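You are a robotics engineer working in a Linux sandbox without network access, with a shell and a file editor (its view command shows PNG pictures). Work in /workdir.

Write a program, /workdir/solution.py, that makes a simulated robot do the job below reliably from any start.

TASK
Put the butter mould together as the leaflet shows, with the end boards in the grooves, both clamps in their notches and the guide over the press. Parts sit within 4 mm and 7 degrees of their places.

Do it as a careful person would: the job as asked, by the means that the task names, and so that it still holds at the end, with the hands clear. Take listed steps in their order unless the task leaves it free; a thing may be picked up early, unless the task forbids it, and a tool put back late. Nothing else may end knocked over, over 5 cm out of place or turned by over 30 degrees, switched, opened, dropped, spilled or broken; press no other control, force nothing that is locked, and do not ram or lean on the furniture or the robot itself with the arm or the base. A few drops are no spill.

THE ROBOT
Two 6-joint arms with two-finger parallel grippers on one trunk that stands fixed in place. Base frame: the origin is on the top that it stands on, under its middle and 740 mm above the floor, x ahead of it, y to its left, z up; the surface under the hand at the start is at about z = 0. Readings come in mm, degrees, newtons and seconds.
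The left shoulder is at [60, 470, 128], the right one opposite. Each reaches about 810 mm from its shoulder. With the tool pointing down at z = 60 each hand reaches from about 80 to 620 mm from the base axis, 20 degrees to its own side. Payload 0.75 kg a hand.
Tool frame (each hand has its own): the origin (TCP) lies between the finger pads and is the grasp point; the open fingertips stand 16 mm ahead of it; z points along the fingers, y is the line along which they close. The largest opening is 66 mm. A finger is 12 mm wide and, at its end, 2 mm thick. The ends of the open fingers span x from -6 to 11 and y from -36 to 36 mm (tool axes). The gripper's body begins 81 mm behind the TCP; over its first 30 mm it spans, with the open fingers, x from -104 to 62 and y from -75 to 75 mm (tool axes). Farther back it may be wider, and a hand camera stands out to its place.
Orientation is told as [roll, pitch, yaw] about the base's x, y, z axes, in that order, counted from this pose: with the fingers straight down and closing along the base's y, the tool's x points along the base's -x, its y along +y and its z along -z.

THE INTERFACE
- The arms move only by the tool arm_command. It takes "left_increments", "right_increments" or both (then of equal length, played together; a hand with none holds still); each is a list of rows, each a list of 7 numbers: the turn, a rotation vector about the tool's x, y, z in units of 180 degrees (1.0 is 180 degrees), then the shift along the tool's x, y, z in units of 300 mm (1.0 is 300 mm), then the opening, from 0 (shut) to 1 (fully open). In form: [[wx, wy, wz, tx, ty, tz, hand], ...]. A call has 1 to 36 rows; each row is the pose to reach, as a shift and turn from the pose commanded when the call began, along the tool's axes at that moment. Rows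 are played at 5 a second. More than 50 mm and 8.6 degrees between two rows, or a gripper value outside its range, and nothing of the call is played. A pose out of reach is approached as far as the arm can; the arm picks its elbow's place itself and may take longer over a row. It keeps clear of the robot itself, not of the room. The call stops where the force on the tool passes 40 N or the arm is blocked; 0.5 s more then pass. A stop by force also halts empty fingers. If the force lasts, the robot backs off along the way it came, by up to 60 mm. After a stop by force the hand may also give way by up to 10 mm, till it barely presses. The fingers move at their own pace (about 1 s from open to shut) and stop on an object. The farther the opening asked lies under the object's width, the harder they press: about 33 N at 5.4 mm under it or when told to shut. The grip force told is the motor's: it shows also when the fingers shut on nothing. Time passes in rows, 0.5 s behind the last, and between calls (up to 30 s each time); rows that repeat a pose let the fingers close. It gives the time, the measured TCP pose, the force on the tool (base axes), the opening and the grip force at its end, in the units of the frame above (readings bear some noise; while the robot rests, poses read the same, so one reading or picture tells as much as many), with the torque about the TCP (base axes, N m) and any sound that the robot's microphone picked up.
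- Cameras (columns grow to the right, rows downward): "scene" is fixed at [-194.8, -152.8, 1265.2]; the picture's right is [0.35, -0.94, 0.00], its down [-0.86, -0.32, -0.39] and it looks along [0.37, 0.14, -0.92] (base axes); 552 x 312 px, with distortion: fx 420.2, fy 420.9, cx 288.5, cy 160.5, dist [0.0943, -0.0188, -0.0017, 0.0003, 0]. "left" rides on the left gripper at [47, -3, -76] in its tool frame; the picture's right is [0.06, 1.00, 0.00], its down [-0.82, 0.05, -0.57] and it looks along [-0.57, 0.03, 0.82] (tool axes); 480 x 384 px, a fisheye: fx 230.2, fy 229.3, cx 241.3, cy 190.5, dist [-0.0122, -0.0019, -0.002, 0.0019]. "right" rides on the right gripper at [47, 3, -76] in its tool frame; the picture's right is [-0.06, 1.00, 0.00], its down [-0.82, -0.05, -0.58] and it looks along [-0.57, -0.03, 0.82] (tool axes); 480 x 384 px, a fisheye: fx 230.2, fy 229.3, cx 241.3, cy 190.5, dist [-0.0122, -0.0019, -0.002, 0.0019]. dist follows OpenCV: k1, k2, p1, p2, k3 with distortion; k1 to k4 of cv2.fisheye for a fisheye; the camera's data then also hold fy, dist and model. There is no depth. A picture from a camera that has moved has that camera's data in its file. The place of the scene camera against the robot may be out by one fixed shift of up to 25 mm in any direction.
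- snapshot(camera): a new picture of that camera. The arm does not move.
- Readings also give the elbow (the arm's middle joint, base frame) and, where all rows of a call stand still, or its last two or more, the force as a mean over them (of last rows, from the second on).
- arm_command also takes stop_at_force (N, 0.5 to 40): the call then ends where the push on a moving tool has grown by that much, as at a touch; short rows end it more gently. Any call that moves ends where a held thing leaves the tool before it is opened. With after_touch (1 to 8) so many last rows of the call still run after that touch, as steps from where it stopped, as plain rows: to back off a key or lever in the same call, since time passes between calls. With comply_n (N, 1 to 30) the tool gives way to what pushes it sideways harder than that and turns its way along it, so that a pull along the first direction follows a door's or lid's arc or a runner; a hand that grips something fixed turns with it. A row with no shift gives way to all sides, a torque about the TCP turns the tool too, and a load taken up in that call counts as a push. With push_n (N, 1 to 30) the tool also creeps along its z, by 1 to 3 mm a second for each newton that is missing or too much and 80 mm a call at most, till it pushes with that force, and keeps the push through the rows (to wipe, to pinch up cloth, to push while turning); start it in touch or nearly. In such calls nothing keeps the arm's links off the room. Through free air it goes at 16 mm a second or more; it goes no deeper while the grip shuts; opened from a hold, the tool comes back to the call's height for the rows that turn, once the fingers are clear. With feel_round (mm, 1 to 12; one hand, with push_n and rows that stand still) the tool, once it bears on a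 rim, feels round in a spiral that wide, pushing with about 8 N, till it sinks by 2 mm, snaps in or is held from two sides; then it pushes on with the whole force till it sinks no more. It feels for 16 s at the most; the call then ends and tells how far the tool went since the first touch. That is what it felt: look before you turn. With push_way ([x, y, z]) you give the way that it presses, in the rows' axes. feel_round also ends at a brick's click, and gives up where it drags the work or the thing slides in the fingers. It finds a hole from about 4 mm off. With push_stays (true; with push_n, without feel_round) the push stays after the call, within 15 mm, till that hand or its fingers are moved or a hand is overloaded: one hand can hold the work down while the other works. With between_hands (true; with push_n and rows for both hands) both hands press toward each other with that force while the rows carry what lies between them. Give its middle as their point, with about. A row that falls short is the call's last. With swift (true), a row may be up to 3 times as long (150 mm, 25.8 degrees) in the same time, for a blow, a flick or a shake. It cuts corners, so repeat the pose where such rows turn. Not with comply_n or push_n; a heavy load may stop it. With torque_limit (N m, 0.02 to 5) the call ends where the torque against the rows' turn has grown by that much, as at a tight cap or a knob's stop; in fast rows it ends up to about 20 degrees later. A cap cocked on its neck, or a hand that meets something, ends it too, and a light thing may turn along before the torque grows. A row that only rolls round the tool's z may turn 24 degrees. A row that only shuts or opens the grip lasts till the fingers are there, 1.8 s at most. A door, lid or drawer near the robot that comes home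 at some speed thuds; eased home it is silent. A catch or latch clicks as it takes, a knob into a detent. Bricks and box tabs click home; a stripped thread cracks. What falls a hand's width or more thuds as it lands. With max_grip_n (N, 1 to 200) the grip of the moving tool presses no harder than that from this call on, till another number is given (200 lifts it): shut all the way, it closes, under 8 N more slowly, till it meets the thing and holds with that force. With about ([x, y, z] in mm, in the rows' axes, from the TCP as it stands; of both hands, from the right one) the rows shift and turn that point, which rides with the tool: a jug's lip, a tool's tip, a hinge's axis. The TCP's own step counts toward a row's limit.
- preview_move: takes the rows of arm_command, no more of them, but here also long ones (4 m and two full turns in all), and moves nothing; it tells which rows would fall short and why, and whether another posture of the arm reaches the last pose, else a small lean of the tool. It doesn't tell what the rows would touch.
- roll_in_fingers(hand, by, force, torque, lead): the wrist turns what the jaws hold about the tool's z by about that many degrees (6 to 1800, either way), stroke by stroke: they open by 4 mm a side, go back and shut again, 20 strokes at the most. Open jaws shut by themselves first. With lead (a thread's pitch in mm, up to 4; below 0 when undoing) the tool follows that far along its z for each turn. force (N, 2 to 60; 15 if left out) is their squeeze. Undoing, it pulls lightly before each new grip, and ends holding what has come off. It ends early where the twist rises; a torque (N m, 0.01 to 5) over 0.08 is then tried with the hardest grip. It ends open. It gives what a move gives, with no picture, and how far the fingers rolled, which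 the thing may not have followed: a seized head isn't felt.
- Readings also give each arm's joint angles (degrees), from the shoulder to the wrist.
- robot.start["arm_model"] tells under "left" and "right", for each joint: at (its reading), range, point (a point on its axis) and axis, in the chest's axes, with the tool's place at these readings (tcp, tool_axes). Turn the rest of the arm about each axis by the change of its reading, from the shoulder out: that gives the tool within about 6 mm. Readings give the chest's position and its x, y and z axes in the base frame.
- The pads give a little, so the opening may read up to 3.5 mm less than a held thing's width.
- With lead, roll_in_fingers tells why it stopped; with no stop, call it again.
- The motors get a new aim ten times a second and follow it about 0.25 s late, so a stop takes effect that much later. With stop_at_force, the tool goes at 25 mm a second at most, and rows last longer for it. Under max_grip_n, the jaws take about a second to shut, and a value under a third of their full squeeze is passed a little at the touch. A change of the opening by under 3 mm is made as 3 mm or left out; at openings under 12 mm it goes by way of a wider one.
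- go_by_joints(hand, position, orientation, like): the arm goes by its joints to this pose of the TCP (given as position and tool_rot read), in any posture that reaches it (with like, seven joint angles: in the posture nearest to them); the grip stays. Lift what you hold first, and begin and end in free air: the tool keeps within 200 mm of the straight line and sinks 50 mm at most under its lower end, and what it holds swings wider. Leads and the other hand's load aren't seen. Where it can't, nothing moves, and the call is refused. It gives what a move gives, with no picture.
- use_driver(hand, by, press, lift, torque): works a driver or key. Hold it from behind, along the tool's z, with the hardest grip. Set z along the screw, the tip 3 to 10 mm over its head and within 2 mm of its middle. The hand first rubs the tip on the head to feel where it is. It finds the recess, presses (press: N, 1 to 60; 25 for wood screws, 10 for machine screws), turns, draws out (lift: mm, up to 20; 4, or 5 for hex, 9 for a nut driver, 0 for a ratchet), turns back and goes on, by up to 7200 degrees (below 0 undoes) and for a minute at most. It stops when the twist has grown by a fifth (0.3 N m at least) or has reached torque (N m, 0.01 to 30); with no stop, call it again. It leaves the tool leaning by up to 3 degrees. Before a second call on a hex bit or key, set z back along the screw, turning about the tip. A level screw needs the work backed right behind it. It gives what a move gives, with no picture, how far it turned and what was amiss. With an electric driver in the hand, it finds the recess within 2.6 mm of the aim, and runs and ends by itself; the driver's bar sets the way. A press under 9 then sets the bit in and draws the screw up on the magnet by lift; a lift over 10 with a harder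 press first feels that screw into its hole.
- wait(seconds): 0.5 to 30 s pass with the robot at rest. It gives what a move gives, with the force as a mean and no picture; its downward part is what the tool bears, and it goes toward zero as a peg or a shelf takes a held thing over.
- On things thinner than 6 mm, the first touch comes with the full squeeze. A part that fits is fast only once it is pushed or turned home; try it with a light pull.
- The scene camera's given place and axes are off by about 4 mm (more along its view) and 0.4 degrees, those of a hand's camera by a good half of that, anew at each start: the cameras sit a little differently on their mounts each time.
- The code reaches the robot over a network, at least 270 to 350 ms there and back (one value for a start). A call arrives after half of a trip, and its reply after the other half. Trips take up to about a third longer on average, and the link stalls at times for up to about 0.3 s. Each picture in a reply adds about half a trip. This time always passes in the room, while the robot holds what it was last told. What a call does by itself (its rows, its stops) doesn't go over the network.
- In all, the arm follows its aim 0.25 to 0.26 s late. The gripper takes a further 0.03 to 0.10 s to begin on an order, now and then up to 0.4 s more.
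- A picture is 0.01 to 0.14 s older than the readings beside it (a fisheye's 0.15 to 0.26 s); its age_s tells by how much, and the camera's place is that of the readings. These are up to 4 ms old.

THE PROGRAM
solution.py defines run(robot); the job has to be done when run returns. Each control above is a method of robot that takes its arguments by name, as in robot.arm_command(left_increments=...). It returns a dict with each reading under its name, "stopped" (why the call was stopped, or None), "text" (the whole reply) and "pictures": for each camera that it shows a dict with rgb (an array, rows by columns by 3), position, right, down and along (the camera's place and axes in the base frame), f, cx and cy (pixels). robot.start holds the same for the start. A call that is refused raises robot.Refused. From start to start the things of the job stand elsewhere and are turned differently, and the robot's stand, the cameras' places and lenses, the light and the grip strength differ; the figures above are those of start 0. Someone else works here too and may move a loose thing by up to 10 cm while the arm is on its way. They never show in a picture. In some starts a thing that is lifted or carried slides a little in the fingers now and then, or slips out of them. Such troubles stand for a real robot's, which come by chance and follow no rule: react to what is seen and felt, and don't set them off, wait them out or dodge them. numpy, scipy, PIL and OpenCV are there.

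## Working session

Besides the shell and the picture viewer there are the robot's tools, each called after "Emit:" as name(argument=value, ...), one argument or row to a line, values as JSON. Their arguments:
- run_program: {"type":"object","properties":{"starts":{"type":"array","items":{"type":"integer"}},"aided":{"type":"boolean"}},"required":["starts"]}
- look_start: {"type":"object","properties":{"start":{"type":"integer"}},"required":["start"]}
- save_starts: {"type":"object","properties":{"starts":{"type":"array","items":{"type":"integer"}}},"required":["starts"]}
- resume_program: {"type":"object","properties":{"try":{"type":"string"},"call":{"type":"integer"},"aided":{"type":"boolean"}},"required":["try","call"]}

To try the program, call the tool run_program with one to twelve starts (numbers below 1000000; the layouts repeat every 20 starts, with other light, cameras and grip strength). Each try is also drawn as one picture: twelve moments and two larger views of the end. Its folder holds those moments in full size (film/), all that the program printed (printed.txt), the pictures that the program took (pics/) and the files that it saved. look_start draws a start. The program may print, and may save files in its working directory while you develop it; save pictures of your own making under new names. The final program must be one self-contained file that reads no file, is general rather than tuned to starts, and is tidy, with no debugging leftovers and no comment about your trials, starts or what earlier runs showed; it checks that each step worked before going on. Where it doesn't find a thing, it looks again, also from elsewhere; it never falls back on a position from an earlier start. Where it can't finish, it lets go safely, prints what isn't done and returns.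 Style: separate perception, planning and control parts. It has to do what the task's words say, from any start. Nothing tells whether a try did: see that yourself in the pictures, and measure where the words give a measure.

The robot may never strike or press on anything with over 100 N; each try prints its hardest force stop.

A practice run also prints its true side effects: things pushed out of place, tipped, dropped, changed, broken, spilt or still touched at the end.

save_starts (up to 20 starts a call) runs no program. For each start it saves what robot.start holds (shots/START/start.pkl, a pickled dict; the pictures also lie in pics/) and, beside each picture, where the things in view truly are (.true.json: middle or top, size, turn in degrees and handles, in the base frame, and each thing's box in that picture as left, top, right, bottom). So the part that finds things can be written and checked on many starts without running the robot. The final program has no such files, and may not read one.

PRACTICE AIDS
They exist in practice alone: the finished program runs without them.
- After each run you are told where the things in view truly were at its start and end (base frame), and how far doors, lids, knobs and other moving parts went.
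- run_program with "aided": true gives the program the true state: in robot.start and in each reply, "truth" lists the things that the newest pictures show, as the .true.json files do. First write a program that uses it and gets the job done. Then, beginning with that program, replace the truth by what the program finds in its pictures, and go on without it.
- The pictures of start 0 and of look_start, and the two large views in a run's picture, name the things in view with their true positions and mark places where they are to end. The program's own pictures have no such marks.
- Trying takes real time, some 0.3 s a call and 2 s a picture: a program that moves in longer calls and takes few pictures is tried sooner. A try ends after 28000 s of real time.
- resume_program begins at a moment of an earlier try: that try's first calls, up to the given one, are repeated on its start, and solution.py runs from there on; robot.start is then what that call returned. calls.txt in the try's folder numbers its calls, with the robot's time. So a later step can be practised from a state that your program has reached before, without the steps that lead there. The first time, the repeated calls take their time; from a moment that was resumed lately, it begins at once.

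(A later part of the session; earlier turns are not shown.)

```bash
cd /workdir && cat src/p3_fit.py src/p4_belief.py
```

```text
# ======================================================================================
# Perception: cameras and the fit of shapes to the edges in a picture
# ======================================================================================

GAMMA = 2.2
WORK_AREA = np.array([(70.0, -470.0), (600.0, 470.0)])
UNKNOWN = MATERIALS.index("unknown")


def tones(rgb):
    """Log brightness and two log colour ratios: their steps don't depend on the light."""
    log = np.log(np.maximum(np.asarray(rgb, np.float32), 0) + 8.0)
    return np.stack([log @ np.float32([0.35, 0.5, 0.15]), log[..., 0] - log[..., 1], log[..., 1] - log[..., 2]], -1)


PALETTE = tones(list(COLOURS.values()))


class Camera:
    """A picture with its lens and the pose that it is believed to have been taken from."""

    def __init__(self, name, picture):
        self.name = name
        self.light = cv2.GaussianBlur((np.asarray(picture["rgb"], np.float32) / 255) ** GAMMA, (0, 0), 0.6)
        self.rgb = 255 * self.light ** (1 / GAMMA)
        self.focal = np.array([picture["f"], picture.get("fy", picture["f"])], float)
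        self.centre = np.array([picture["cx"], picture["cy"]], float)
        self.lens = np.array(picture.get("dist", np.zeros(5)), float)
        self.fisheye = picture.get("model") == "fisheye"
        axes = np.array([picture["right"], picture["down"], picture["along"]], float).T
        self.told = pose(picture["position"], Rotation.from_matrix(axes).as_matrix())
        self.frame = self.told.copy()
        self.field = np.zeros(self.rgb.shape[:2], np.uint8)
        self.field[2:-2, 2:-2] = 1
        if self.fisheye:
            rows, columns = np.indices(self.field.shape)
            self.field[(np.hypot(columns - self.centre[0], rows - self.centre[1]) > 1.05 * self.focal[0])
                       | (rows > self.centre[1] + 0.6 * self.focal[1])] = 0
        self.usable = self.field.copy()            # the part of the field that no finger covers
        self.jaws = (np.eye(4), 0.0)               # the camera's pose in the tool's frame, and the opening

    def hide(self, points, margin):
        """Leave out what a convex thing covers, and some pixels round it."""
        hull = cv2.convexHull(np.rint(self.project(points)).astype(np.int32))
        cv2.fillConvexPoly(self.usable, hull, 0)
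        cv2.polylines(self.usable, [hull], True, 0, 2 * margin)

    def between_fingers(self, points):
        """Which of the points lie between the fingers' faces, where the camera always sees them."""
        lens, opening = self.jaws
        return np.abs(apply(lens @ inverse(self.frame), points)[:, 1]) < opening / 2 + 1.6

    def rays(self, pixels):
        """Directions in the room that pixels look along."""
        angles = np.linspace(0.0, 1.45 if self.fisheye else 0.9, 60)
        fan = apply(self.frame, 100 * np.stack([np.sin(angles), 0 * angles, np.cos(angles)], 1))
        offsets = (pixels - self.centre) / self.focal
        angle = np.interp(np.linalg.norm(offsets, axis=1), (self.project(fan)[:, 0] - self.centre[0]) / self.focal[0], angles)
        return np.hstack([unit(offsets) * np.sin(angle)[:, None], np.cos(angle)[:, None]]) @ self.frame[:3, :3].T

    def project(self, points):
        local = apply(inverse(self.frame), points)
        k = self.lens
        if self.fisheye:
            radius = np.hypot(local[..., 0], local[..., 1]) + 1e-9
            angle = np.minimum(np.arctan2(radius, local[..., 2]), 1.6)
            bent = angle * np.polyval([k[3], k[2], k[1], k[0], 1.0], angle ** 2)
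            return self.centre + self.focal * local[..., :2] * (bent / radius)[..., None]
        x, y = np.moveaxis(np.clip(local[..., :2] / np.maximum(local[..., 2:], 1.0), -1.5, 1.5), -1, 0)
        square = x * x + y * y
        gain = np.polyval([k[4], k[1], k[0], 1.0], square)
        return self.centre + self.focal * np.stack([x * gain + 2 * k[2] * x * y + k[3] * (square + 2 * x * x),
                                                    y * gain + k[2] * (square + 2 * y * y) + 2 * k[3] * x * y], -1)

    def sample(self, pixels, image=None):
        """The amount of light (or an image's values) at pixels (rows by columns by 2)."""
        return cv2.remap(self.light if image is None else image, pixels.astype(np.float32), None,
                         cv2.INTER_LINEAR if image is None else cv2.INTER_NEAREST)


class Body:
    """One of the things, somewhere in the room."""

    def __init__(self, name, frame):
        self.name, self.kind, self.frame = name, kind_of(name), frame
        self.shape = SHAPES[self.kind]

    @property
    def middle(self):
        return apply(self.frame, self.shape.middle)


def cast(bodies, origin, rays):
    """Distance, normal and material of what each ray meets first; the table lies behind it all."""
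    depth = np.where(rays[:, 2] < -1e-6, -(origin[2] + 1.0) / np.minimum(rays[:, 2], -1e-6), 1e5)
    spots = (origin + depth[:, None] * rays)[:, :2]
    known = ((spots > WORK_AREA[0]) & (spots < WORK_AREA[1])).all(1)
    normals, material = np.tile((0.0, 0.0, 1.0), (len(rays), 1)), np.where(known, MATERIALS.index("table"), UNKNOWN)
    for body in bodies:
        rotation = body.frame[:3, :3]
        hit, normal, stuff = body.shape.cast(apply(inverse(body.frame), origin), rays @ rotation)
        nearer = hit < depth
        depth[nearer], normals[nearer], material[nearer] = hit[nearer], normal[nearer] @ rotation.T, stuff[nearer]
    return depth, normals, material


class Outline:
    """The edge points of one body that should show in a picture, and the edges found beside them."""

    STEP = 0.5                                     # pixels between the samples across an edge
    READING = 25.0                                 # pixels of an edge that are worth one reading
    LEAST_WORTH = 1 / 12                           # neighbouring edge points share their errors
    ODD, TOP = 0.0, 1.5
    CLUTTER = 0.25                                 # how well a point matches by chance
    CHANCE = np.array([0.30, 0.09, 0.13])          # how far a tone step may differ from the model's
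    SHADOW = np.array([1.0, -0.15, -0.3])          # wood gets richer in colour as it gets darker

    def __init__(self, camera, body, scene, limit=420, held=False):
        self.body, self.field = body, camera.field if held else camera.usable
        index = self._visible(camera, scene, limit, held)
        self._expect(camera, scene, index)
        self.count = len(self.points)

    def _visible(self, camera, scene, limit, held):
        """The numbers of the shape's edge points that the camera sees."""
        shape, frame, eye = self.body.shape, self.body.frame, camera.frame[:3, 3]
        facing = np.einsum("ijk,ik->ij", shape.normals, apply(inverse(frame), eye) - shape.points) > 0
        index = np.flatnonzero(facing.any(1) & ~(shape.curved & facing.all(1)))
        points = apply(frame, shape.points[index])
        pixels = camera.project(points)[None]
        keep = camera.sample(pixels, camera.usable)[0] > 0
        if held:
            keep |= camera.between_fingers(points) & (camera.sample(pixels, camera.field)[0] > 0)
        index, points = index[keep][:3 * limit], points[keep][:3 * limit]
        return index[cast(scene, eye, unit(points - eye))[0] > np.linalg.norm(points - eye, axis=1) - 0.6][:limit]

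    def _expect(self, camera, scene, index):
        """Keep the points at which the tone should change; note by how much, and how surely."""
        shape, frame, eye = self.body.shape, self.body.frame, camera.frame[:3, 3]
        points, tangents = apply(frame, shape.points[index]), shape.tangents[index] @ frame[:3, :3].T
        ranges = np.linalg.norm(points - eye, axis=1)
        sideways = np.cross(unit(points - eye), tangents)
        pixel = unit(sideways) * (ranges / camera.focal[0])[:, None]
        rays = unit(points + np.array([-1.8, -0.1, 0.1, 1.8])[:, None, None] * pixel - eye)
        depth, normals, material = (each.reshape(4, len(points), *each.shape[1:]) for each in cast(scene, eye, rays.reshape(-1, 3)))
        spots = depth[..., None] * rays
        own, whole = (self._step(spots[pair], normals[pair], material[pair]) for pair in ([1, 2], [0, 3]))
        size, pixels = np.linalg.norm(whole / self.CHANCE, axis=1), camera.project(points)
        beside_finger = camera.sample(pixels[None], camera.usable)[0] == 0 if len(points) else np.zeros(0, bool)
        vague = (material[1:3] == UNKNOWN).any(0) | (beside_finger & (np.abs(depth[1] - depth[2]) > 5))
        keep = vague | ((size > 0.5) & (np.einsum("ij,ij->i", own, whole / self.CHANCE ** 2) > 0.5 * size ** 2))
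        keep &= np.linalg.norm(sideways, axis=1) > 0.25
        span = spots[3] - spots[0]
        hollow = (np.einsum("ij,ij->i", span, normals[0]) > 0.05) & (np.einsum("ij,ij->i", span, normals[3]) < -0.05)
        hollow &= np.linalg.norm(span, axis=1) < 12 * np.linalg.norm(pixel, axis=1) + 2
        self.info = dict(index=index[keep], size=size[keep], hollow=hollow[keep], material=material[[0, 3]][:, keep], normals=normals[[0, 3]][:, keep], spots=spots[[0, 3]][:, keep] + eye, ranges=ranges[keep], own=(np.abs(depth[1:3] - ranges).min(0))[keep])
        self.points, self.pixels, self.step, self.vague = points[keep], pixels[keep], whole[keep], vague[keep]
        self.stray = np.where(vague, 0.2, np.where(hollow, 0.5, np.clip(0.3 / np.maximum(size, 0.1), 0.04, 0.5)))[keep]
        along = (camera.project(self.points + 0.1 * tangents[keep]) - self.pixels) / 0.1
        edge, pitch = shape.edge[index[keep]], np.linalg.norm(along, axis=1) * shape.spacing / self.READING
        self.worth = np.maximum(np.minimum(pitch, np.sqrt(pitch / np.bincount(edge)[edge])), self.LEAST_WORTH)
        self.along = unit(along)
        self.across = self.along[:, ::-1] * [1.0, -1.0]
        side = camera.project(self.points + pixel[keep]) - self.pixels
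        self.across *= np.sign(np.einsum("ij,ij->i", self.across, side))[:, None]
        moved = camera.project(self.points + 0.1 * np.eye(3)[:, None]) - self.pixels
        self.gain = np.einsum("kij,ij->ik", moved, self.across) / 0.1

    def _step(self, spots, normals, material):
        """The step in tone between two surfaces: steep ones and those that lie deeper are darker."""
        light = np.log(0.74 + 0.26 * normals[..., 2]) - 0.22 * np.minimum((spots[..., 2].max(0) - spots[..., 2]) / 15, 1.0)
        tone = PALETTE[material] + light[..., None] * self.SHADOW
        return tone[1] - tone[0]

    def search(self, camera, reach):
        """Offsets and weights of the best edges across each point."""
        pad = 4
        half = int(reach / self.STEP) + pad
        offsets = np.arange(-half, half + 1) * self.STEP
        line = self.pixels[:, None] + offsets[None, :, None] * self.across[:, None]
        profile = np.mean([camera.sample(line + k * self.along[:, None]) for k in (-1.2, 0.0, 1.2)], axis=0)
        slope = np.linalg.norm(profile[:, 2:] - profile[:, :-2], axis=2)
        before, here, after = slope[:, pad - 2:-pad], slope[:, pad - 1:-pad + 1], slope[:, pad:-pad + 2]
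        tone = tones(255 * profile ** (1 / GAMMA))
        seen = tone[:, 2 * pad:] - tone[:, :-2 * pad]
        size = ((seen / self.CHANCE) ** 2).sum(2)
        misfit = self._misfit(seen, self.step[:, None])
        weight = np.where(self.vague[:, None], 0.6 * size / (size + 1.0),
                          np.maximum(np.exp(-0.5 * misfit / (1.0 + 0.08 * size)) * size / (size + 0.35), self.ODD * size / (size + 4.0)))
        weight *= here / (here + 0.03 * profile[:, pad:-pad].mean(2) + 0.002)
        weight *= (here >= before) & (here > after) & (camera.sample(line[:, pad:-pad], self.field) > 0)
        exact = offsets[pad:-pad] + self.STEP * 0.5 * (after - before) / np.maximum(2 * here - before - after, 1e-6)
        best = np.argsort(-weight, axis=1)[:, :max(3, int(reach / 3))]
        self.weights = np.take_along_axis(weight, best, 1)
        self.offsets = np.where(self.weights > 0, np.take_along_axis(exact, best, 1), 0.0)

    def _misfit(self, seen, model):
        scale = np.clip((seen * model / self.CHANCE ** 2).sum(2) / (((model / self.CHANCE) ** 2).sum(2) + 1e-9), 0.45, self.TOP)
        return (((seen - scale[..., None] * model) / self.CHANCE) ** 2).sum(2)

    def jacobian(self, pivot):
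        """Pixels across each edge for a twist of the body about a pivot."""
        return np.hstack([self.gain, np.cross(self.points - pivot, self.gain)])

    def match(self, width=1.0):
        """How well each point lies on an edge of the right kind, from 0 to 1."""
        near = self.weights * np.exp(-0.5 * (self.offsets / width) ** 2)
        return np.minimum(near.max(1) / 0.3, 1.0)


class Fit:
    """Moves a camera and some bodies, within their joint covariance, till their edges fit the picture.

    The state is the camera's twist about a pivot, then each body's twist about its middle. Held bodies
    ride with the camera. Afterwards quality tells for each body what share of its edge points was
    found, and shown how many of them there are.
    """

    def __init__(self, camera, pivot, bodies, prior, scene, held=()):
        self.camera, self.pivot, self.bodies, self.scene, self.held = camera, pivot, bodies, scene, held
        self.information, self.covariance, self.state = np.linalg.inv(prior), prior, np.zeros(len(prior))
        self.starts = [camera.frame] + [body.frame for body in bodies]
        self.grips = [inverse(camera.frame) @ body.frame for body in held]
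        self.random = np.random.default_rng(1)
        if self._linearise():
            swing = np.sqrt(np.einsum("ij,jk,ik->i", self.jacobian, prior, self.jacobian))
            self._run(float(np.clip(3.0 * np.percentile(swing, 85), 3.0, 60.0)))
        else:
            self._seek(3.0)
        self.shown = {o.body.name: o.count for o in self.outlines}
        self.trust = {o.body.name: -np.log(o.stray) @ o.worth for o in self.outlines}
        self.found = {o.body.name: -np.log(o.stray) @ (o.worth * o.match()) if o.count else 0.0 for o in self.outlines}
        self.merit = self._score(np.zeros(len(prior)), 0.8) if len(self.jacobian) else 0.0

    def quality(self, *names):
        """The share of these bodies' edge points that were found, the plain ones counting more."""
        return sum(self.found[name] for name in names) / (sum(self.trust[name] for name in names) + 1e-6)

    def _run(self, reach):
        reaches = [reach / 2.3 ** k for k in range(4) if reach / 2.3 ** k > 4.0] + [3.0, 3.0]
        for reach in reaches:
            self._seek(reach)
            step = self._search(reach) if reach > 4 else np.zeros(len(self.state))
            self._set(self.state + self._refine(step, (1.5, 1.0, 0.7) if reach > 4 else (1.0, 0.7, 0.5, 0.5)))
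            if not self._linearise():
                break
        self._seek(3.0)

    def _set(self, state):
        self.state = state
        self.camera.frame = nudged(self.starts[0], state[:6], self.pivot)
        carried = self.camera.frame @ inverse(self.starts[0])
        for body, grip in zip(self.held, self.grips):
            body.frame = self.camera.frame @ grip
        for k, body in enumerate(self.bodies, 1):
            body.frame = nudged(self.starts[k], state[6 * k:6 * k + 6], apply(self.starts[k], body.shape.middle))
            if body in self.held:
                body.frame = carried @ body.frame

    def _linearise(self):
        self.outlines = [Outline(self.camera, body, self.scene, held=body in self.held) for body in self.bodies]
        blocks = []
        for k, outline in enumerate(self.outlines, 1):
            block = np.zeros((outline.count, len(self.state)))
            if outline.count:
                block[:, 6 * k:6 * k + 6] = outline.jacobian(outline.body.middle)
                if outline.body not in self.held:
                    block[:, :6] = -outline.jacobian(self.pivot + self.state[:3])
            blocks.append(block)
        self.jacobian = np.vstack(blocks)
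        return len(self.jacobian) >= 12

    def _seek(self, reach):
        seen = [outline for outline in self.outlines if outline.count]
        for outline in seen:
            outline.search(self.camera, reach)
        if seen:
            self.offsets, self.stray = np.vstack([o.offsets for o in seen]), np.concatenate([o.stray for o in seen])
            self.worth = np.concatenate([o.worth for o in seen])
            self.weights = np.vstack([o.weights for o in seen]) * (1 - self.stray[:, None]) / Outline.CLUTTER

    def _near(self, step, width):
        misses = self.offsets - (self.jacobian @ step)[:, None]
        return misses, self.weights * np.exp(-0.5 * (misses / width) ** 2)

    def _score(self, step, width):
        state = self.state + step
        return self.worth @ np.log(self._near(step, width)[1].max(1) + self.stray) - 0.5 * state @ self.information @ state

    def _refine(self, step, widths):
        for width in widths:
            misses, near = self._near(step, width)
            share = near * (self.worth / (near.sum(1) + self.stray) / (0.45 * width) ** 2)[:, None]
            normal = (self.jacobian.T * share.sum(1)) @ self.jacobian + self.information
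            pull = self.jacobian.T @ (share * misses).sum(1) - self.information @ (self.state + step)
            step = step + np.linalg.solve(normal, pull)
        self.covariance = np.linalg.inv(normal)
        return step

    def _search(self, reach, draws=500, tries=6):
        """The best of many random steps, each drawn onto the nearest edges."""
        rows = self.random.permutation(len(self.jacobian))[:400]
        width = max(1.5, reach / 8)
        grid = np.arange(-int(reach) - 3, int(reach) + 4)
        near = self.weights[rows, :, None] * np.exp(-0.5 * ((self.offsets[rows, :, None] - grid) / width) ** 2)
        table = np.log1p(near.max(1) / self.stray[rows, None]) * self.worth[rows, None]
        table[:, [0, -1]] = 0.0
        limited = np.linalg.inv(self.information + self.jacobian.T @ self.jacobian / len(self.jacobian) * 4 / reach ** 2)
        root = np.linalg.cholesky(limited)
        steps = np.zeros((1, len(self.state)))
        for size in (1.0, 0.5, 0.25):
            parents = steps[np.arange(draws) % len(steps)]
            steps = np.vstack([steps, parents + size * self.random.standard_normal(parents.shape) @ root.T])
            columns = np.clip(np.rint(steps @ self.jacobian[rows].T).astype(int) - grid[0], 0, len(grid) - 1)
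            steps = steps[np.argsort(-table[np.arange(len(rows)), columns].sum(1))[:25]]
        starts = [np.zeros(len(self.state))] + list(steps[::4][:tries])
        ends = [self._refine(step, (1.5 * width, width, width, 1.5, 1.0)) for step in starts]
        return max(ends, key=lambda step: self._score(step, 1.0))



# ======================================================================================
# Perception: what is believed about the things and about the errors of the arms and cameras
# ======================================================================================

class FixedMount:
    """The scene camera: its true pose is the told one, nudged by an unknown twist."""

    def __init__(self):
        self.doubt, self.errors = spread(11.0, 0.4), np.zeros(6)

    def camera(self, told, errors):
        return nudged(told, errors)

    def pivot(self, told):
        return told[:3, 3] + self.errors[:3]


class HandMount:
    """An arm with its camera: how their true poses follow from the joint readings.

    The errors are the joints' offsets and three twists: of the shoulder, of the hand on the wrist,
    and a small remainder at the tool, which holds only near the posture where it was seen.
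    """

    SHOULDER, WRIST, REMAINDER = slice(6, 12), slice(12, 18), slice(18, 24)
    REMAINDER_DOUBT = spread(0.6, 0.15)

    def __init__(self, side, lens):
        self.side, self.errors = side, np.zeros(24)
        self.lens = lens                           # the camera's pose in the tool's frame
        self.doubt = block_diag(np.diag(np.radians([1.3, 1.0, 1.0, 2.8, 2.2, 3.8]) ** 2),
                                spread(3.0, 0.35), spread(1.2, 0.25), self.REMAINDER_DOUBT)

    def _ends(self, errors):
        return (nudged(np.eye(4), errors[self.SHOULDER], shoulder(self.side)),
                motion(errors[self.WRIST] + errors[self.REMAINDER]))

    def tool(self, joints, errors=None):
        errors = self.errors if errors is None else errors
        first, last = self._ends(errors)
        return first @ tool_pose(self.side, joints + np.degrees(errors[:6])) @ last

    def joints(self, tool):
        """The readings at which the tool truly has this pose."""
        first, last = self._ends(self.errors)
        return joint_angles(self.side, inverse(first) @ tool @ inverse(last)) - np.degrees(self.errors[:6])

    def camera(self, told, errors):
        """The camera's true pose for a told pose of the tool."""
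        return self.tool(joint_angles(self.side, told), errors) @ self.lens

    def pivot(self, told):
        return self.tool(joint_angles(self.side, told))[:3, 3]


class Belief:
    """Places of the things and errors of the mounts, under one covariance (a Kalman filter)."""

    def __init__(self, mounts):
        self.mounts, self.bodies = mounts, {}
        self.held = {}                             # for a hand: (name, pose in its camera's frame)
        blocks = {**{name: mount.doubt for name, mount in mounts.items()}, **{name: np.eye(6) for name in NAMES}}
        self.doubt = block_diag(*blocks.values())
        ends = np.cumsum([len(block) for block in blocks.values()])
        self.rows = {name: np.arange(end - len(block), end) for (name, block), end in zip(blocks.items(), ends)}

    def __getitem__(self, name):
        return self.bodies[name]

    def others(self, *names):
        return [body for name, body in self.bodies.items() if name not in names]

    def save(self):
        return ({name: body.frame for name, body in self.bodies.items()},
                {name: mount.errors for name, mount in self.mounts.items()}, dict(self.held), self.doubt.copy())

    def restore(self, saved):
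        frames, errors, held, doubt = saved
        self.held = dict(held)
        self.bodies, self.doubt = {name: Body(name, frame) for name, frame in frames.items()}, doubt.copy()
        for name, mount in self.mounts.items():
            mount.errors = errors[name]

    def put(self, name, frame, doubt):
        """Begin anew with a thing's place."""
        rows = self.rows[name]
        self.bodies[name] = Body(name, frame)
        self.doubt[rows], self.doubt[:, rows] = 0.0, 0.0
        self.doubt[np.ix_(rows, rows)] = doubt

    def _lever(self, name, carrier):
        """The twist of a thing for a twist of another one that carries it."""
        link = np.eye(6)
        link[:3, 3:] = np.cross(np.eye(3), self[name].middle - self[carrier].middle).T
        return link

    def attach(self, name, frame, carrier, doubt):
        """Begin anew with the place of a thing that sits in another one."""
        self.put(name, frame, np.zeros((6, 6)))
        link = np.eye(len(self.doubt))
        link[np.ix_(self.rows[name], self.rows[carrier])] = self._lever(name, carrier)
        self.doubt = link @ self.doubt @ link.T
        self.loosen([name], doubt)

    def loosen(self, names, doubt):
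        """Allow that these things have moved together, by a twist about the first one's middle."""
        link = np.zeros((len(self.doubt), 6))
        for name in names:
            link[self.rows[name]] = self._lever(name, names[0])
        self.doubt += link @ doubt @ link.T

    def fade(self, side, kept):
        """Keep only a share of what is known about an arm's local remainder."""
        mount, scale = self.mounts[side], np.ones(len(self.doubt))
        rows = self.rows[side][mount.REMAINDER]
        scale[rows] = kept
        mount.errors = mount.errors * scale[self.rows[side]]
        self.doubt *= np.outer(scale, scale)
        self.doubt[np.ix_(rows, rows)] += (1 - kept ** 2) * mount.REMAINDER_DOUBT

    def unsettle(self, side, doubt):
        """Allow that an arm is farther from its believed pose than was thought."""
        rows = self.rows[side][self.mounts[side].REMAINDER]
        self.doubt[np.ix_(rows, rows)] += doubt

    def aim(self, camera):
        """Give the camera, and what its hand holds, the believed pose."""
        mount = self.mounts[camera.name]
        camera.frame = mount.camera(camera.told, mount.errors)
        if camera.name in self.held:
            name, grip = self.held[camera.name]
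            rows, axes = self.rows[name], np.kron(np.eye(2), (camera.frame @ grip @ inverse(self[name].frame))[:3, :3])
            self.doubt[rows] = axes @ self.doubt[rows]
            self.doubt[:, rows] = self.doubt[:, rows] @ axes.T
            self[name].frame = camera.frame @ grip

    def observe(self, camera, names):
        """Take in what a picture's edges tell about these things and the camera. Returns the fit."""
        mount, bodies = self.mounts[camera.name], [self[name] for name in names]
        self.aim(camera)
        start, pivot = camera.frame, mount.pivot(camera.told)
        link = np.zeros((6 + 6 * len(names), len(self.doubt)))
        for row, step in zip(self.rows[camera.name], 1e-4 * np.eye(len(mount.errors))):
            change = mount.camera(camera.told, mount.errors + step) @ inverse(start)
            link[:6, row] = 1e4 * np.concatenate([apply(change, pivot) - pivot, twist_between(np.eye(4), change)[3:]])
        for k, name in enumerate(names, 1):
            link[6 * k:6 * k + 6, self.rows[name]] = np.eye(6)
        prior = link @ self.doubt @ link.T + block_diag(*[spread(0.02, 0.005)] * (1 + len(names)))
        held = [self[self.held[camera.name][0]]] if camera.name in self.held else []
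        fit = Fit(camera, pivot, bodies, prior, self.others(), held)
        for body in held:
            self.held[camera.name] = (body.name, inverse(camera.frame) @ body.frame)
        gain = self.doubt @ link.T @ np.linalg.inv(prior)
        self.doubt -= gain @ (prior - fit.covariance) @ gain.T
        self.doubt = (self.doubt + self.doubt.T) / 2
        change = gain @ fit.state
        for body in self.others(*names):
            body.frame = nudged(body.frame, change[self.rows[body.name]], body.middle)
        for name, each in self.mounts.items():
            each.errors = each.errors + change[self.rows[name]]
        self._absorb(mount, camera, link[:6, self.rows[camera.name]], pivot)
        return fit

    @staticmethod
    def _absorb(mount, camera, link, pivot):
        """Large changes aren't quite linear: adjust the errors till they give the fitted camera pose."""
        for _ in range(2):
            rest = camera.frame @ inverse(mount.camera(camera.told, mount.errors))
            twist = np.concatenate([apply(rest, pivot) - pivot, twist_between(np.eye(4), rest)[3:]])
            mount.errors = mount.errors + mount.doubt @ link.T @ np.linalg.solve(link @ mount.doubt @ link.T, twist)
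```

```bash
cd /workdir && cat src/p5_eyes.py
```

```text
# ======================================================================================
# Perception: finding the things by their colours and keeping track of them
# ======================================================================================

ON_ITS_SIDE = turn("x", 90)


def resting_poses(kind):
    """The ways a thing may stand or lie on z = 0, each with the turn after which it looks the same."""
    shape = SHAPES[kind]
    poses = [(np.eye(4), 360 if kind == "side" else 180)]
    if kind == "clamp":
        poses.append((shift(0, shape.middle[2], shape.high[1]) @ ON_ITS_SIDE, 360))
    return poses


def colour_evidence(camera, bodies, material):
    """For every pixel: how much likelier it shows this material than what is expected there (-1 to 1)."""
    step = 2 if camera.fisheye else 1
    seen = tones(camera.rgb[::step, ::step])
    pixels = step * np.indices(seen.shape[:2])[::-1].reshape(2, -1).T
    rays, eye = camera.rays(pixels), camera.frame[:3, 3]
    depth, _, expected = cast(bodies, eye, rays)
    spots = (eye + depth[:, None] * rays)[:, :2]
    usable = camera.usable[::step, ::step].ravel() > 0
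    inside = usable & ((spots > WORK_AREA[0]) & (spots < WORK_AREA[1])).all(1)
    if inside.sum() < 200:
        return np.zeros(camera.usable.shape, np.float32)
    palette, flat = PALETTE, seen.reshape(-1, 3)
    errors = (flat - palette[expected])[inside]
    flat = flat - np.median(errors[errors[:, 0] >= np.median(errors[:, 0])], axis=0)

    def misfit(tone):
        allowed = [0.38, 0.03, 0.045] + [0.0, 0.25, 0.25] * np.abs(tone - palette[MATERIALS.index("table")])
        return np.minimum((((flat - tone + [0.2, 0.0, 0.0]) / allowed) ** 2).sum(1), 10.0)

    evidence = np.clip((misfit(palette[expected]) - misfit(palette[MATERIALS.index(material)])) / 5, -1, 1) * usable
    evidence = cv2.GaussianBlur(evidence.reshape(seen.shape[:2]).astype(np.float32), (0, 0), 0.8)
    return cv2.resize(evidence, camera.usable.shape[::-1], interpolation=cv2.INTER_LINEAR)


def likely_places(camera, bodies, kind, area, count=4):
    """The places where most of a thing's colour shows, as (share from -1 to 1, frame), the best first."""
    shape = SHAPES[kind]
    evidence = colour_evidence(camera, bodies, "felt" if kind == "mat" else MATERIALS[shape.material[0]])
    step = 12.0 if kind == "mat" else 6.0
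    spots = np.stack(np.meshgrid(*(np.arange(low, high, step) for low, high in area.T), [0.0]), -1).reshape(-1, 3)
    for mat in (body for body in bodies if body.kind == "mat"):
        spots[:, 2] = MAT_TOP * (np.abs(apply(inverse(mat.frame), spots)[:, :2]) < MAT_HALF).all(1)
    if kind != "mat":
        near = cv2.dilate(evidence, np.ones((9, 9), np.uint8) if not camera.fisheye else np.ones((31, 31), np.uint8))
        spots = spots[camera.sample(camera.project(spots + (0, 0, shape.middle[2] / 2))[None], near)[0] > 0.3]
    if not len(spots):
        return []
    skin = shape.skin[np.random.default_rng(0).permutation(len(shape.skin))[:150 if kind == "mat" else 70]]
    frames, scores = [], []
    for rest, period in resting_poses(kind):
        for yaw in range(-24, 25, 3) if kind == "mat" else range(0, period, 10):
            frames.append(turn("z", yaw) @ rest)
            scores.append(camera.sample(camera.project(spots[:, None] + apply(frames[-1], skin)), evidence).mean(1))
    scores, places = np.array(scores), []
    for flat in np.argsort(-scores, axis=None)[:600]:
        turned, spot = np.unravel_index(flat, scores.shape)
        frame = pose(spots[spot]) @ frames[turned]
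        own = apply(frame, skin)
        if any(np.linalg.norm(own.mean(0) - apply(other, skin).mean(0)) < 20 and abs(lean(frame) - lean(other)) < 45
               and abs(wrap(heading(frame) - heading(other), 360 if lean(frame) > 45 or kind == "side" else 180)) < 25
               for _, other in places):
            continue
        if all(body.shape.gap(apply(inverse(body.frame), own)) > -5 for body in bodies if body.kind != "mat"):
            places.append((float(scores[turned, spot]), frame))
            if len(places) == count:
                break
    return places


def find_lens(camera, told_lens):
    """A hand camera's true pose in the tool's frame, from where the open fingers show in its picture."""
    camera.frame, fingers = told_lens, Body("fingers", np.eye(4))
    for roots in finger_points(FULL_OPENING, FINGER.skin[np.abs(FINGER.skin[:, 2] + 44) < 8]):
        camera.hide(roots, 12)
    fit = Fit(camera, told_lens[:3, 3], [fingers], block_diag(spread(2.2, 0.15), spread(0.02, 0.005)), [fingers])
    return camera.frame if fit.quality("fingers") > 0.5 else told_lens


class Eyes:
    """Takes pictures and keeps the belief in step with them."""

    MATCHED = 0.55                                 # the share of edge points that confirms a place
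    SURE = 0.8                                     # with this share no other place is looked for
    SURPRISE = 2.5                                 # the merit by which a less likely story has to be better
    ENOUGH = 25                                    # so many edge points must show to judge by

    def __init__(self, robot, belief):
        self.robot, self.belief = robot, belief
        self.firm = set()                          # things confirmed by a hand's camera
        self.seated = {}                           # for each filled seat: the part in it
        self.last_told = {}
        self.last = {}

    def group(self, name):
        """The things that move with this one."""
        mould = ["base", *self.seated.values()]
        return mould if name in mould else [name]

    def picture(self, name, told_tool=None, opening=None):
        """A new picture of the scene camera, or of a hand at rest with these readings."""
        camera = Camera(name, self.robot.snapshot(camera=name)["pictures"][name])
        if name in SIDES:
            camera.told = told_tool
            self.prepare(camera, opening)
        self.belief.aim(camera)
        return camera

    def prepare(self, camera, opening):
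        """Leave out the hand's own fingers, and allow for the way it has come since its last picture."""
        mount = self.belief.mounts[camera.name]
        camera.frame, camera.jaws = mount.lens, (mount.lens, opening)
        for corners, _ in FINGER_PIECES:
            lines = np.linspace(corners[:, None], corners[None], 7).reshape(-1, 3)
            for points in finger_points(opening, lines):
                camera.hide(points, 4)
        mm, degrees = distance(self.last_told.get(camera.name, camera.told), camera.told)
        self.belief.fade(camera.name, 0.93 * math.exp(-mm / 150 - degrees / 60))
        self.last_told[camera.name] = camera.told

    def find_mat(self, camera):
        """Find the mat, with the boards in its racks, in a picture of the scene."""
        belief, saved = self.belief, self.belief.save()
        for _, frame in likely_places(camera, [], "mat", np.array([(180.0, -160.0), (470.0, 160.0)]), 3):
            belief.put("mat", frame, spread(0.1, 0.02))
            for kind, racks in (("side", SIDE_RACKS), ("end", END_RACKS)):
                for number, rack in enumerate(racks, 1):
                    belief.put(f"{kind} {number}", frame @ rack, spread((1.0, 0.4, 0.2), (0.2, 0.05, 0.3)))
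            belief.loosen(list(belief.bodies), spread((16.0, 16.0, 0.1), (0.02, 0.02, 2.0)))
            if belief.observe(camera, list(belief.bodies)).quality("mat") > 0.4:
                self.firm = set(belief.bodies)
                return True
            belief.restore(saved)
        return False

    def find(self, camera, name, around=None, radius=130.0):
        """Search a picture for a thing, everywhere or round a point. If it isn't found nothing changes."""
        belief, saved, best, kind = self.belief, self.belief.save(), (0.0, None), kind_of(name)
        group = self.group(name)
        riders = {part: inverse(belief[name].frame) @ belief[part].frame for part in group[1:]}
        area = WORK_AREA if around is None else np.clip(around[:2] + [[-radius], [radius]], *WORK_AREA)
        belief.aim(camera)
        for share, frame in likely_places(camera, belief.others(*group), kind, area):
            if share < 0.12:
                break
            belief.put(name, frame, spread(0.2, 0.1))
            for part, place in riders.items():
                belief.attach(part, frame @ place, name, spread(0.5, 0.3))
            belief.loosen(group, self.doubt_at_rest(name, 5.0, 5.0))
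            fit = belief.observe(camera, group)
            merit = fit.quality(*group) ** 2 * (share + 0.3)
            if fit.quality(*group) > self.MATCHED and sum(fit.shown.values()) >= self.ENOUGH and merit > best[0]:
                best = (merit, belief.save())
            belief.restore(saved)
        if best[1] is None:
            return False
        belief.restore(best[1])
        belief.loosen(group, self.doubt_at_rest(name, 2.0, 2.0))
        self.firm -= set(group)
        return True

    def doubt_at_rest(self, name, mm, degrees):
        """A thing on a level surface can only slide and turn; across the mat's edge it may also lean."""
        body = self.belief[name]
        beyond = (np.abs(apply(inverse(self.belief["mat"].frame) @ body.frame, body.shape.corners)[:, :2]) - MAT_HALF).max(1)
        if beyond.min() < 8 and beyond.max() > -8 and len(self.group(name)) == 1:
            return spread((mm, mm, 0.5 * mm), (0.5 * degrees, 0.5 * degrees, degrees))
        return spread((mm, mm, 0.06 * mm), (0.03 * degrees, 0.03 * degrees, degrees))

    def track(self, camera, wanted=None):
        """Update the belief from a hand's picture, above all about a wanted thing and about what is held.

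        Returns, for each thing that should show well in it, whether it is where it is believed to be.
        """
        belief = self.belief
        belief.aim(camera)
        held = belief.held.get(camera.name, [None])[0]
        for body in belief.others("mat"):
            belief.loosen([body.name], spread(0.1, 0.06))
        shown = {body.name: Outline(camera, body, belief.others(), 60).count for body in belief.others(held)}
        names = [name for name in shown if shown[name] >= 6]
        target = [name for name in self.group(wanted) if name in names]
        verdict = self._anchor(camera, [name for name in names if name in self.firm and name not in target])
        if held:
            tool = camera.frame @ inverse(belief.mounts[camera.name].lens)
            roll = 2.0 if kind_of(held) in ("press", "guide") else 0.1
            verdict.update(self._follow(camera, [held], [spread((0.3, 0.05, 0.3), (roll / 4, 0.3, 0.05), tool),
                                                         spread((4.0, 0.2, 5.0), (roll, 4.0, roll), tool)]))
        if target:
            moves = [self.doubt_at_rest(self.group(wanted)[0], mm, 0.7 * mm) for mm in (0.3, 3.0, 10.0)]
            verdict.update(self._follow(camera, target, moves))
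        for name in names:
            if name not in self.firm and name not in target and shown[name] >= 40:
                verdict.update(self._follow(camera, [name], [self.doubt_at_rest(name, 1.5, 1.5)]))
        belief.aim(camera)
        return verdict

    def _judge(self, fit, names):
        return {name: fit.quality(name) > self.MATCHED for name in names if fit.shown[name] >= self.ENOUGH}

    def _anchor(self, camera, names):
        """Fix the camera by the things that are known well, leaving out those that don't match."""
        belief, saved = self.belief, self.belief.save()
        if not names:
            return {}
        fit = belief.observe(camera, names)
        verdict = self._judge(fit, names)
        if all(verdict.values()):
            return verdict
        best = (0.0, saved)
        good = [name for name in names if verdict.get(name, True)]
        for subset, widened in ((good, False), (names, True), (["mat"], True)):
            belief.restore(saved)
            if widened:
                belief.unsettle(camera.name, spread(6.0, 2.5))
            if subset and set(subset) <= set(names):
                fit = belief.observe(camera, subset)
                if fit.quality(*subset) > self.MATCHED and fit.merit - self.SURPRISE * widened > best[0]:
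                    best = (fit.merit - self.SURPRISE * widened, belief.save())
                    verdict.update(self._judge(fit, subset))
        belief.restore(best[1])
        return verdict

    def _follow(self, camera, names, moves):
        """Fit things that may have moved together, under each allowance for that, and keep the best fit."""
        belief, saved, fits = self.belief, self.belief.save(), []
        for rank, move in enumerate(moves):
            if rank < 2 or max(fit.quality(*names) for _, fit, _ in fits) < self.SURE:
                belief.loosen(self.group(names[0]), move)
                fit = belief.observe(camera, names)
                fits.append((fit.merit - self.SURPRISE * rank, fit, belief.save()))
                belief.restore(saved)
        _, fit, fitted = max(fits, key=lambda each: each[0])
        self.last[names[0]] = " ".join("%.0f:%.2f" % (m, f.quality(*names)) for m, f, _ in fits)
        if sum(fit.shown.values()) < self.ENOUGH:
            return {}
        if fit.quality(*names) < self.MATCHED:
            return {name: False for name in names}
        belief.restore(fitted)
        if sum(fit.shown.values()) > 2 * self.ENOUGH:
            self.firm.update(names)
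        return {names[0]: True, **self._judge(fit, names)}

    def examine(self, camera, name):
        """Fit a seated part afresh: it may sit high or askew, and a side may lean in its slot.

        Returns whether it shows at the place where it is now believed to be, None if it doesn't show.
        """
        belief, saved, fits = self.belief, self.belief.save(), []
        seat, = (seat for seat, part in self.seated.items() if part == name)
        place = belief["base"].frame @ SEATS[seat]
        stories = [(belief[name].frame, None), (place @ shift(z=5.0), spread((1.5, 1.5, 5.0), (1.5, 3.0, 1.0), place))]
        if kind_of(name) == "side":
            stories += [(place @ shift(0, 0, 6) @ turn("x", angle) @ shift(0, 0, -4.5), spread(0.8, (3.0, 0.5, 0.5), place))
                        for angle in (0, -15, 15)]
        for frame, doubt in stories:
            if doubt is not None:
                belief.attach(name, frame, "base", doubt)
            belief.loosen(self.group("base"), self.doubt_at_rest("base", 1.0, 0.7))
            fit = belief.observe(camera, self.group("base"))
            fits.append((fit.merit - 2 * self.SURPRISE * (doubt is not None), fit, belief.save()))
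            belief.restore(saved)
        _, fit, fitted = max(fits, key=lambda each: each[0])
        self.last[name] = " ".join("%.0f:%.2f" % (m, f.quality(name)) for m, f, _ in fits)
        if fit is not fits[0][1] and fit.quality(name) > self.MATCHED:
            belief.restore(fitted)
        belief.aim(camera)
        return self._judge(fit, [name]).get(name)

    # ---- what the hands do to the things

    def grab(self, side, name, tool, hold):
        """The fingers have shut on a thing, drawing it to their middle."""
        belief = self.belief
        grip = inverse(tool) @ belief[name].frame
        belief.held[side] = (name, inverse(belief.mounts[side].lens) @ shift(y=-(grip @ hold)[1, 3]) @ grip)
        roll = 1.5 if kind_of(name) in ("press", "guide") else 0.4
        belief.put(name, belief[name].frame, spread((1.0, 0.8, 1.0), (roll, 1.0, 0.8), tool))

    def release(self, side, tool):
        """The fingers have let go of their thing, which stays about where it was."""
        belief = self.belief
        name, grip = belief.held.pop(side)
        belief.put(name, tool @ belief.mounts[side].lens @ grip, spread(2.0, 2.0))
        self.firm.discard(name)

    def lose(self, side):
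        """A thing has slipped out of the fingers and may be anywhere."""
        name, _ = self.belief.held.pop(side)
        self.firm.discard(name)
        del self.belief.bodies[name]

    def seat(self, name, seat, frame):
        """A part has gone into its seat, and from now on moves with the mould."""
        self.belief.attach(name, frame, "base", spread((0.6, 0.6, 0.25), (0.4, 0.15, 0.4), frame))
        self.seated[seat] = name
        self.firm.add(name)

    def disturb(self):
        """Allow that a touch has shifted the mould, and the parts within their play."""
        mould = self.group("base")
        self.belief.loosen(mould, spread((1.0, 1.0, 0.2), (0.15, 0.15, 0.6)))
        for part in mould[1:]:
            self.belief.loosen([part], spread((0.3, 0.3, 0.05), 0.12))
```

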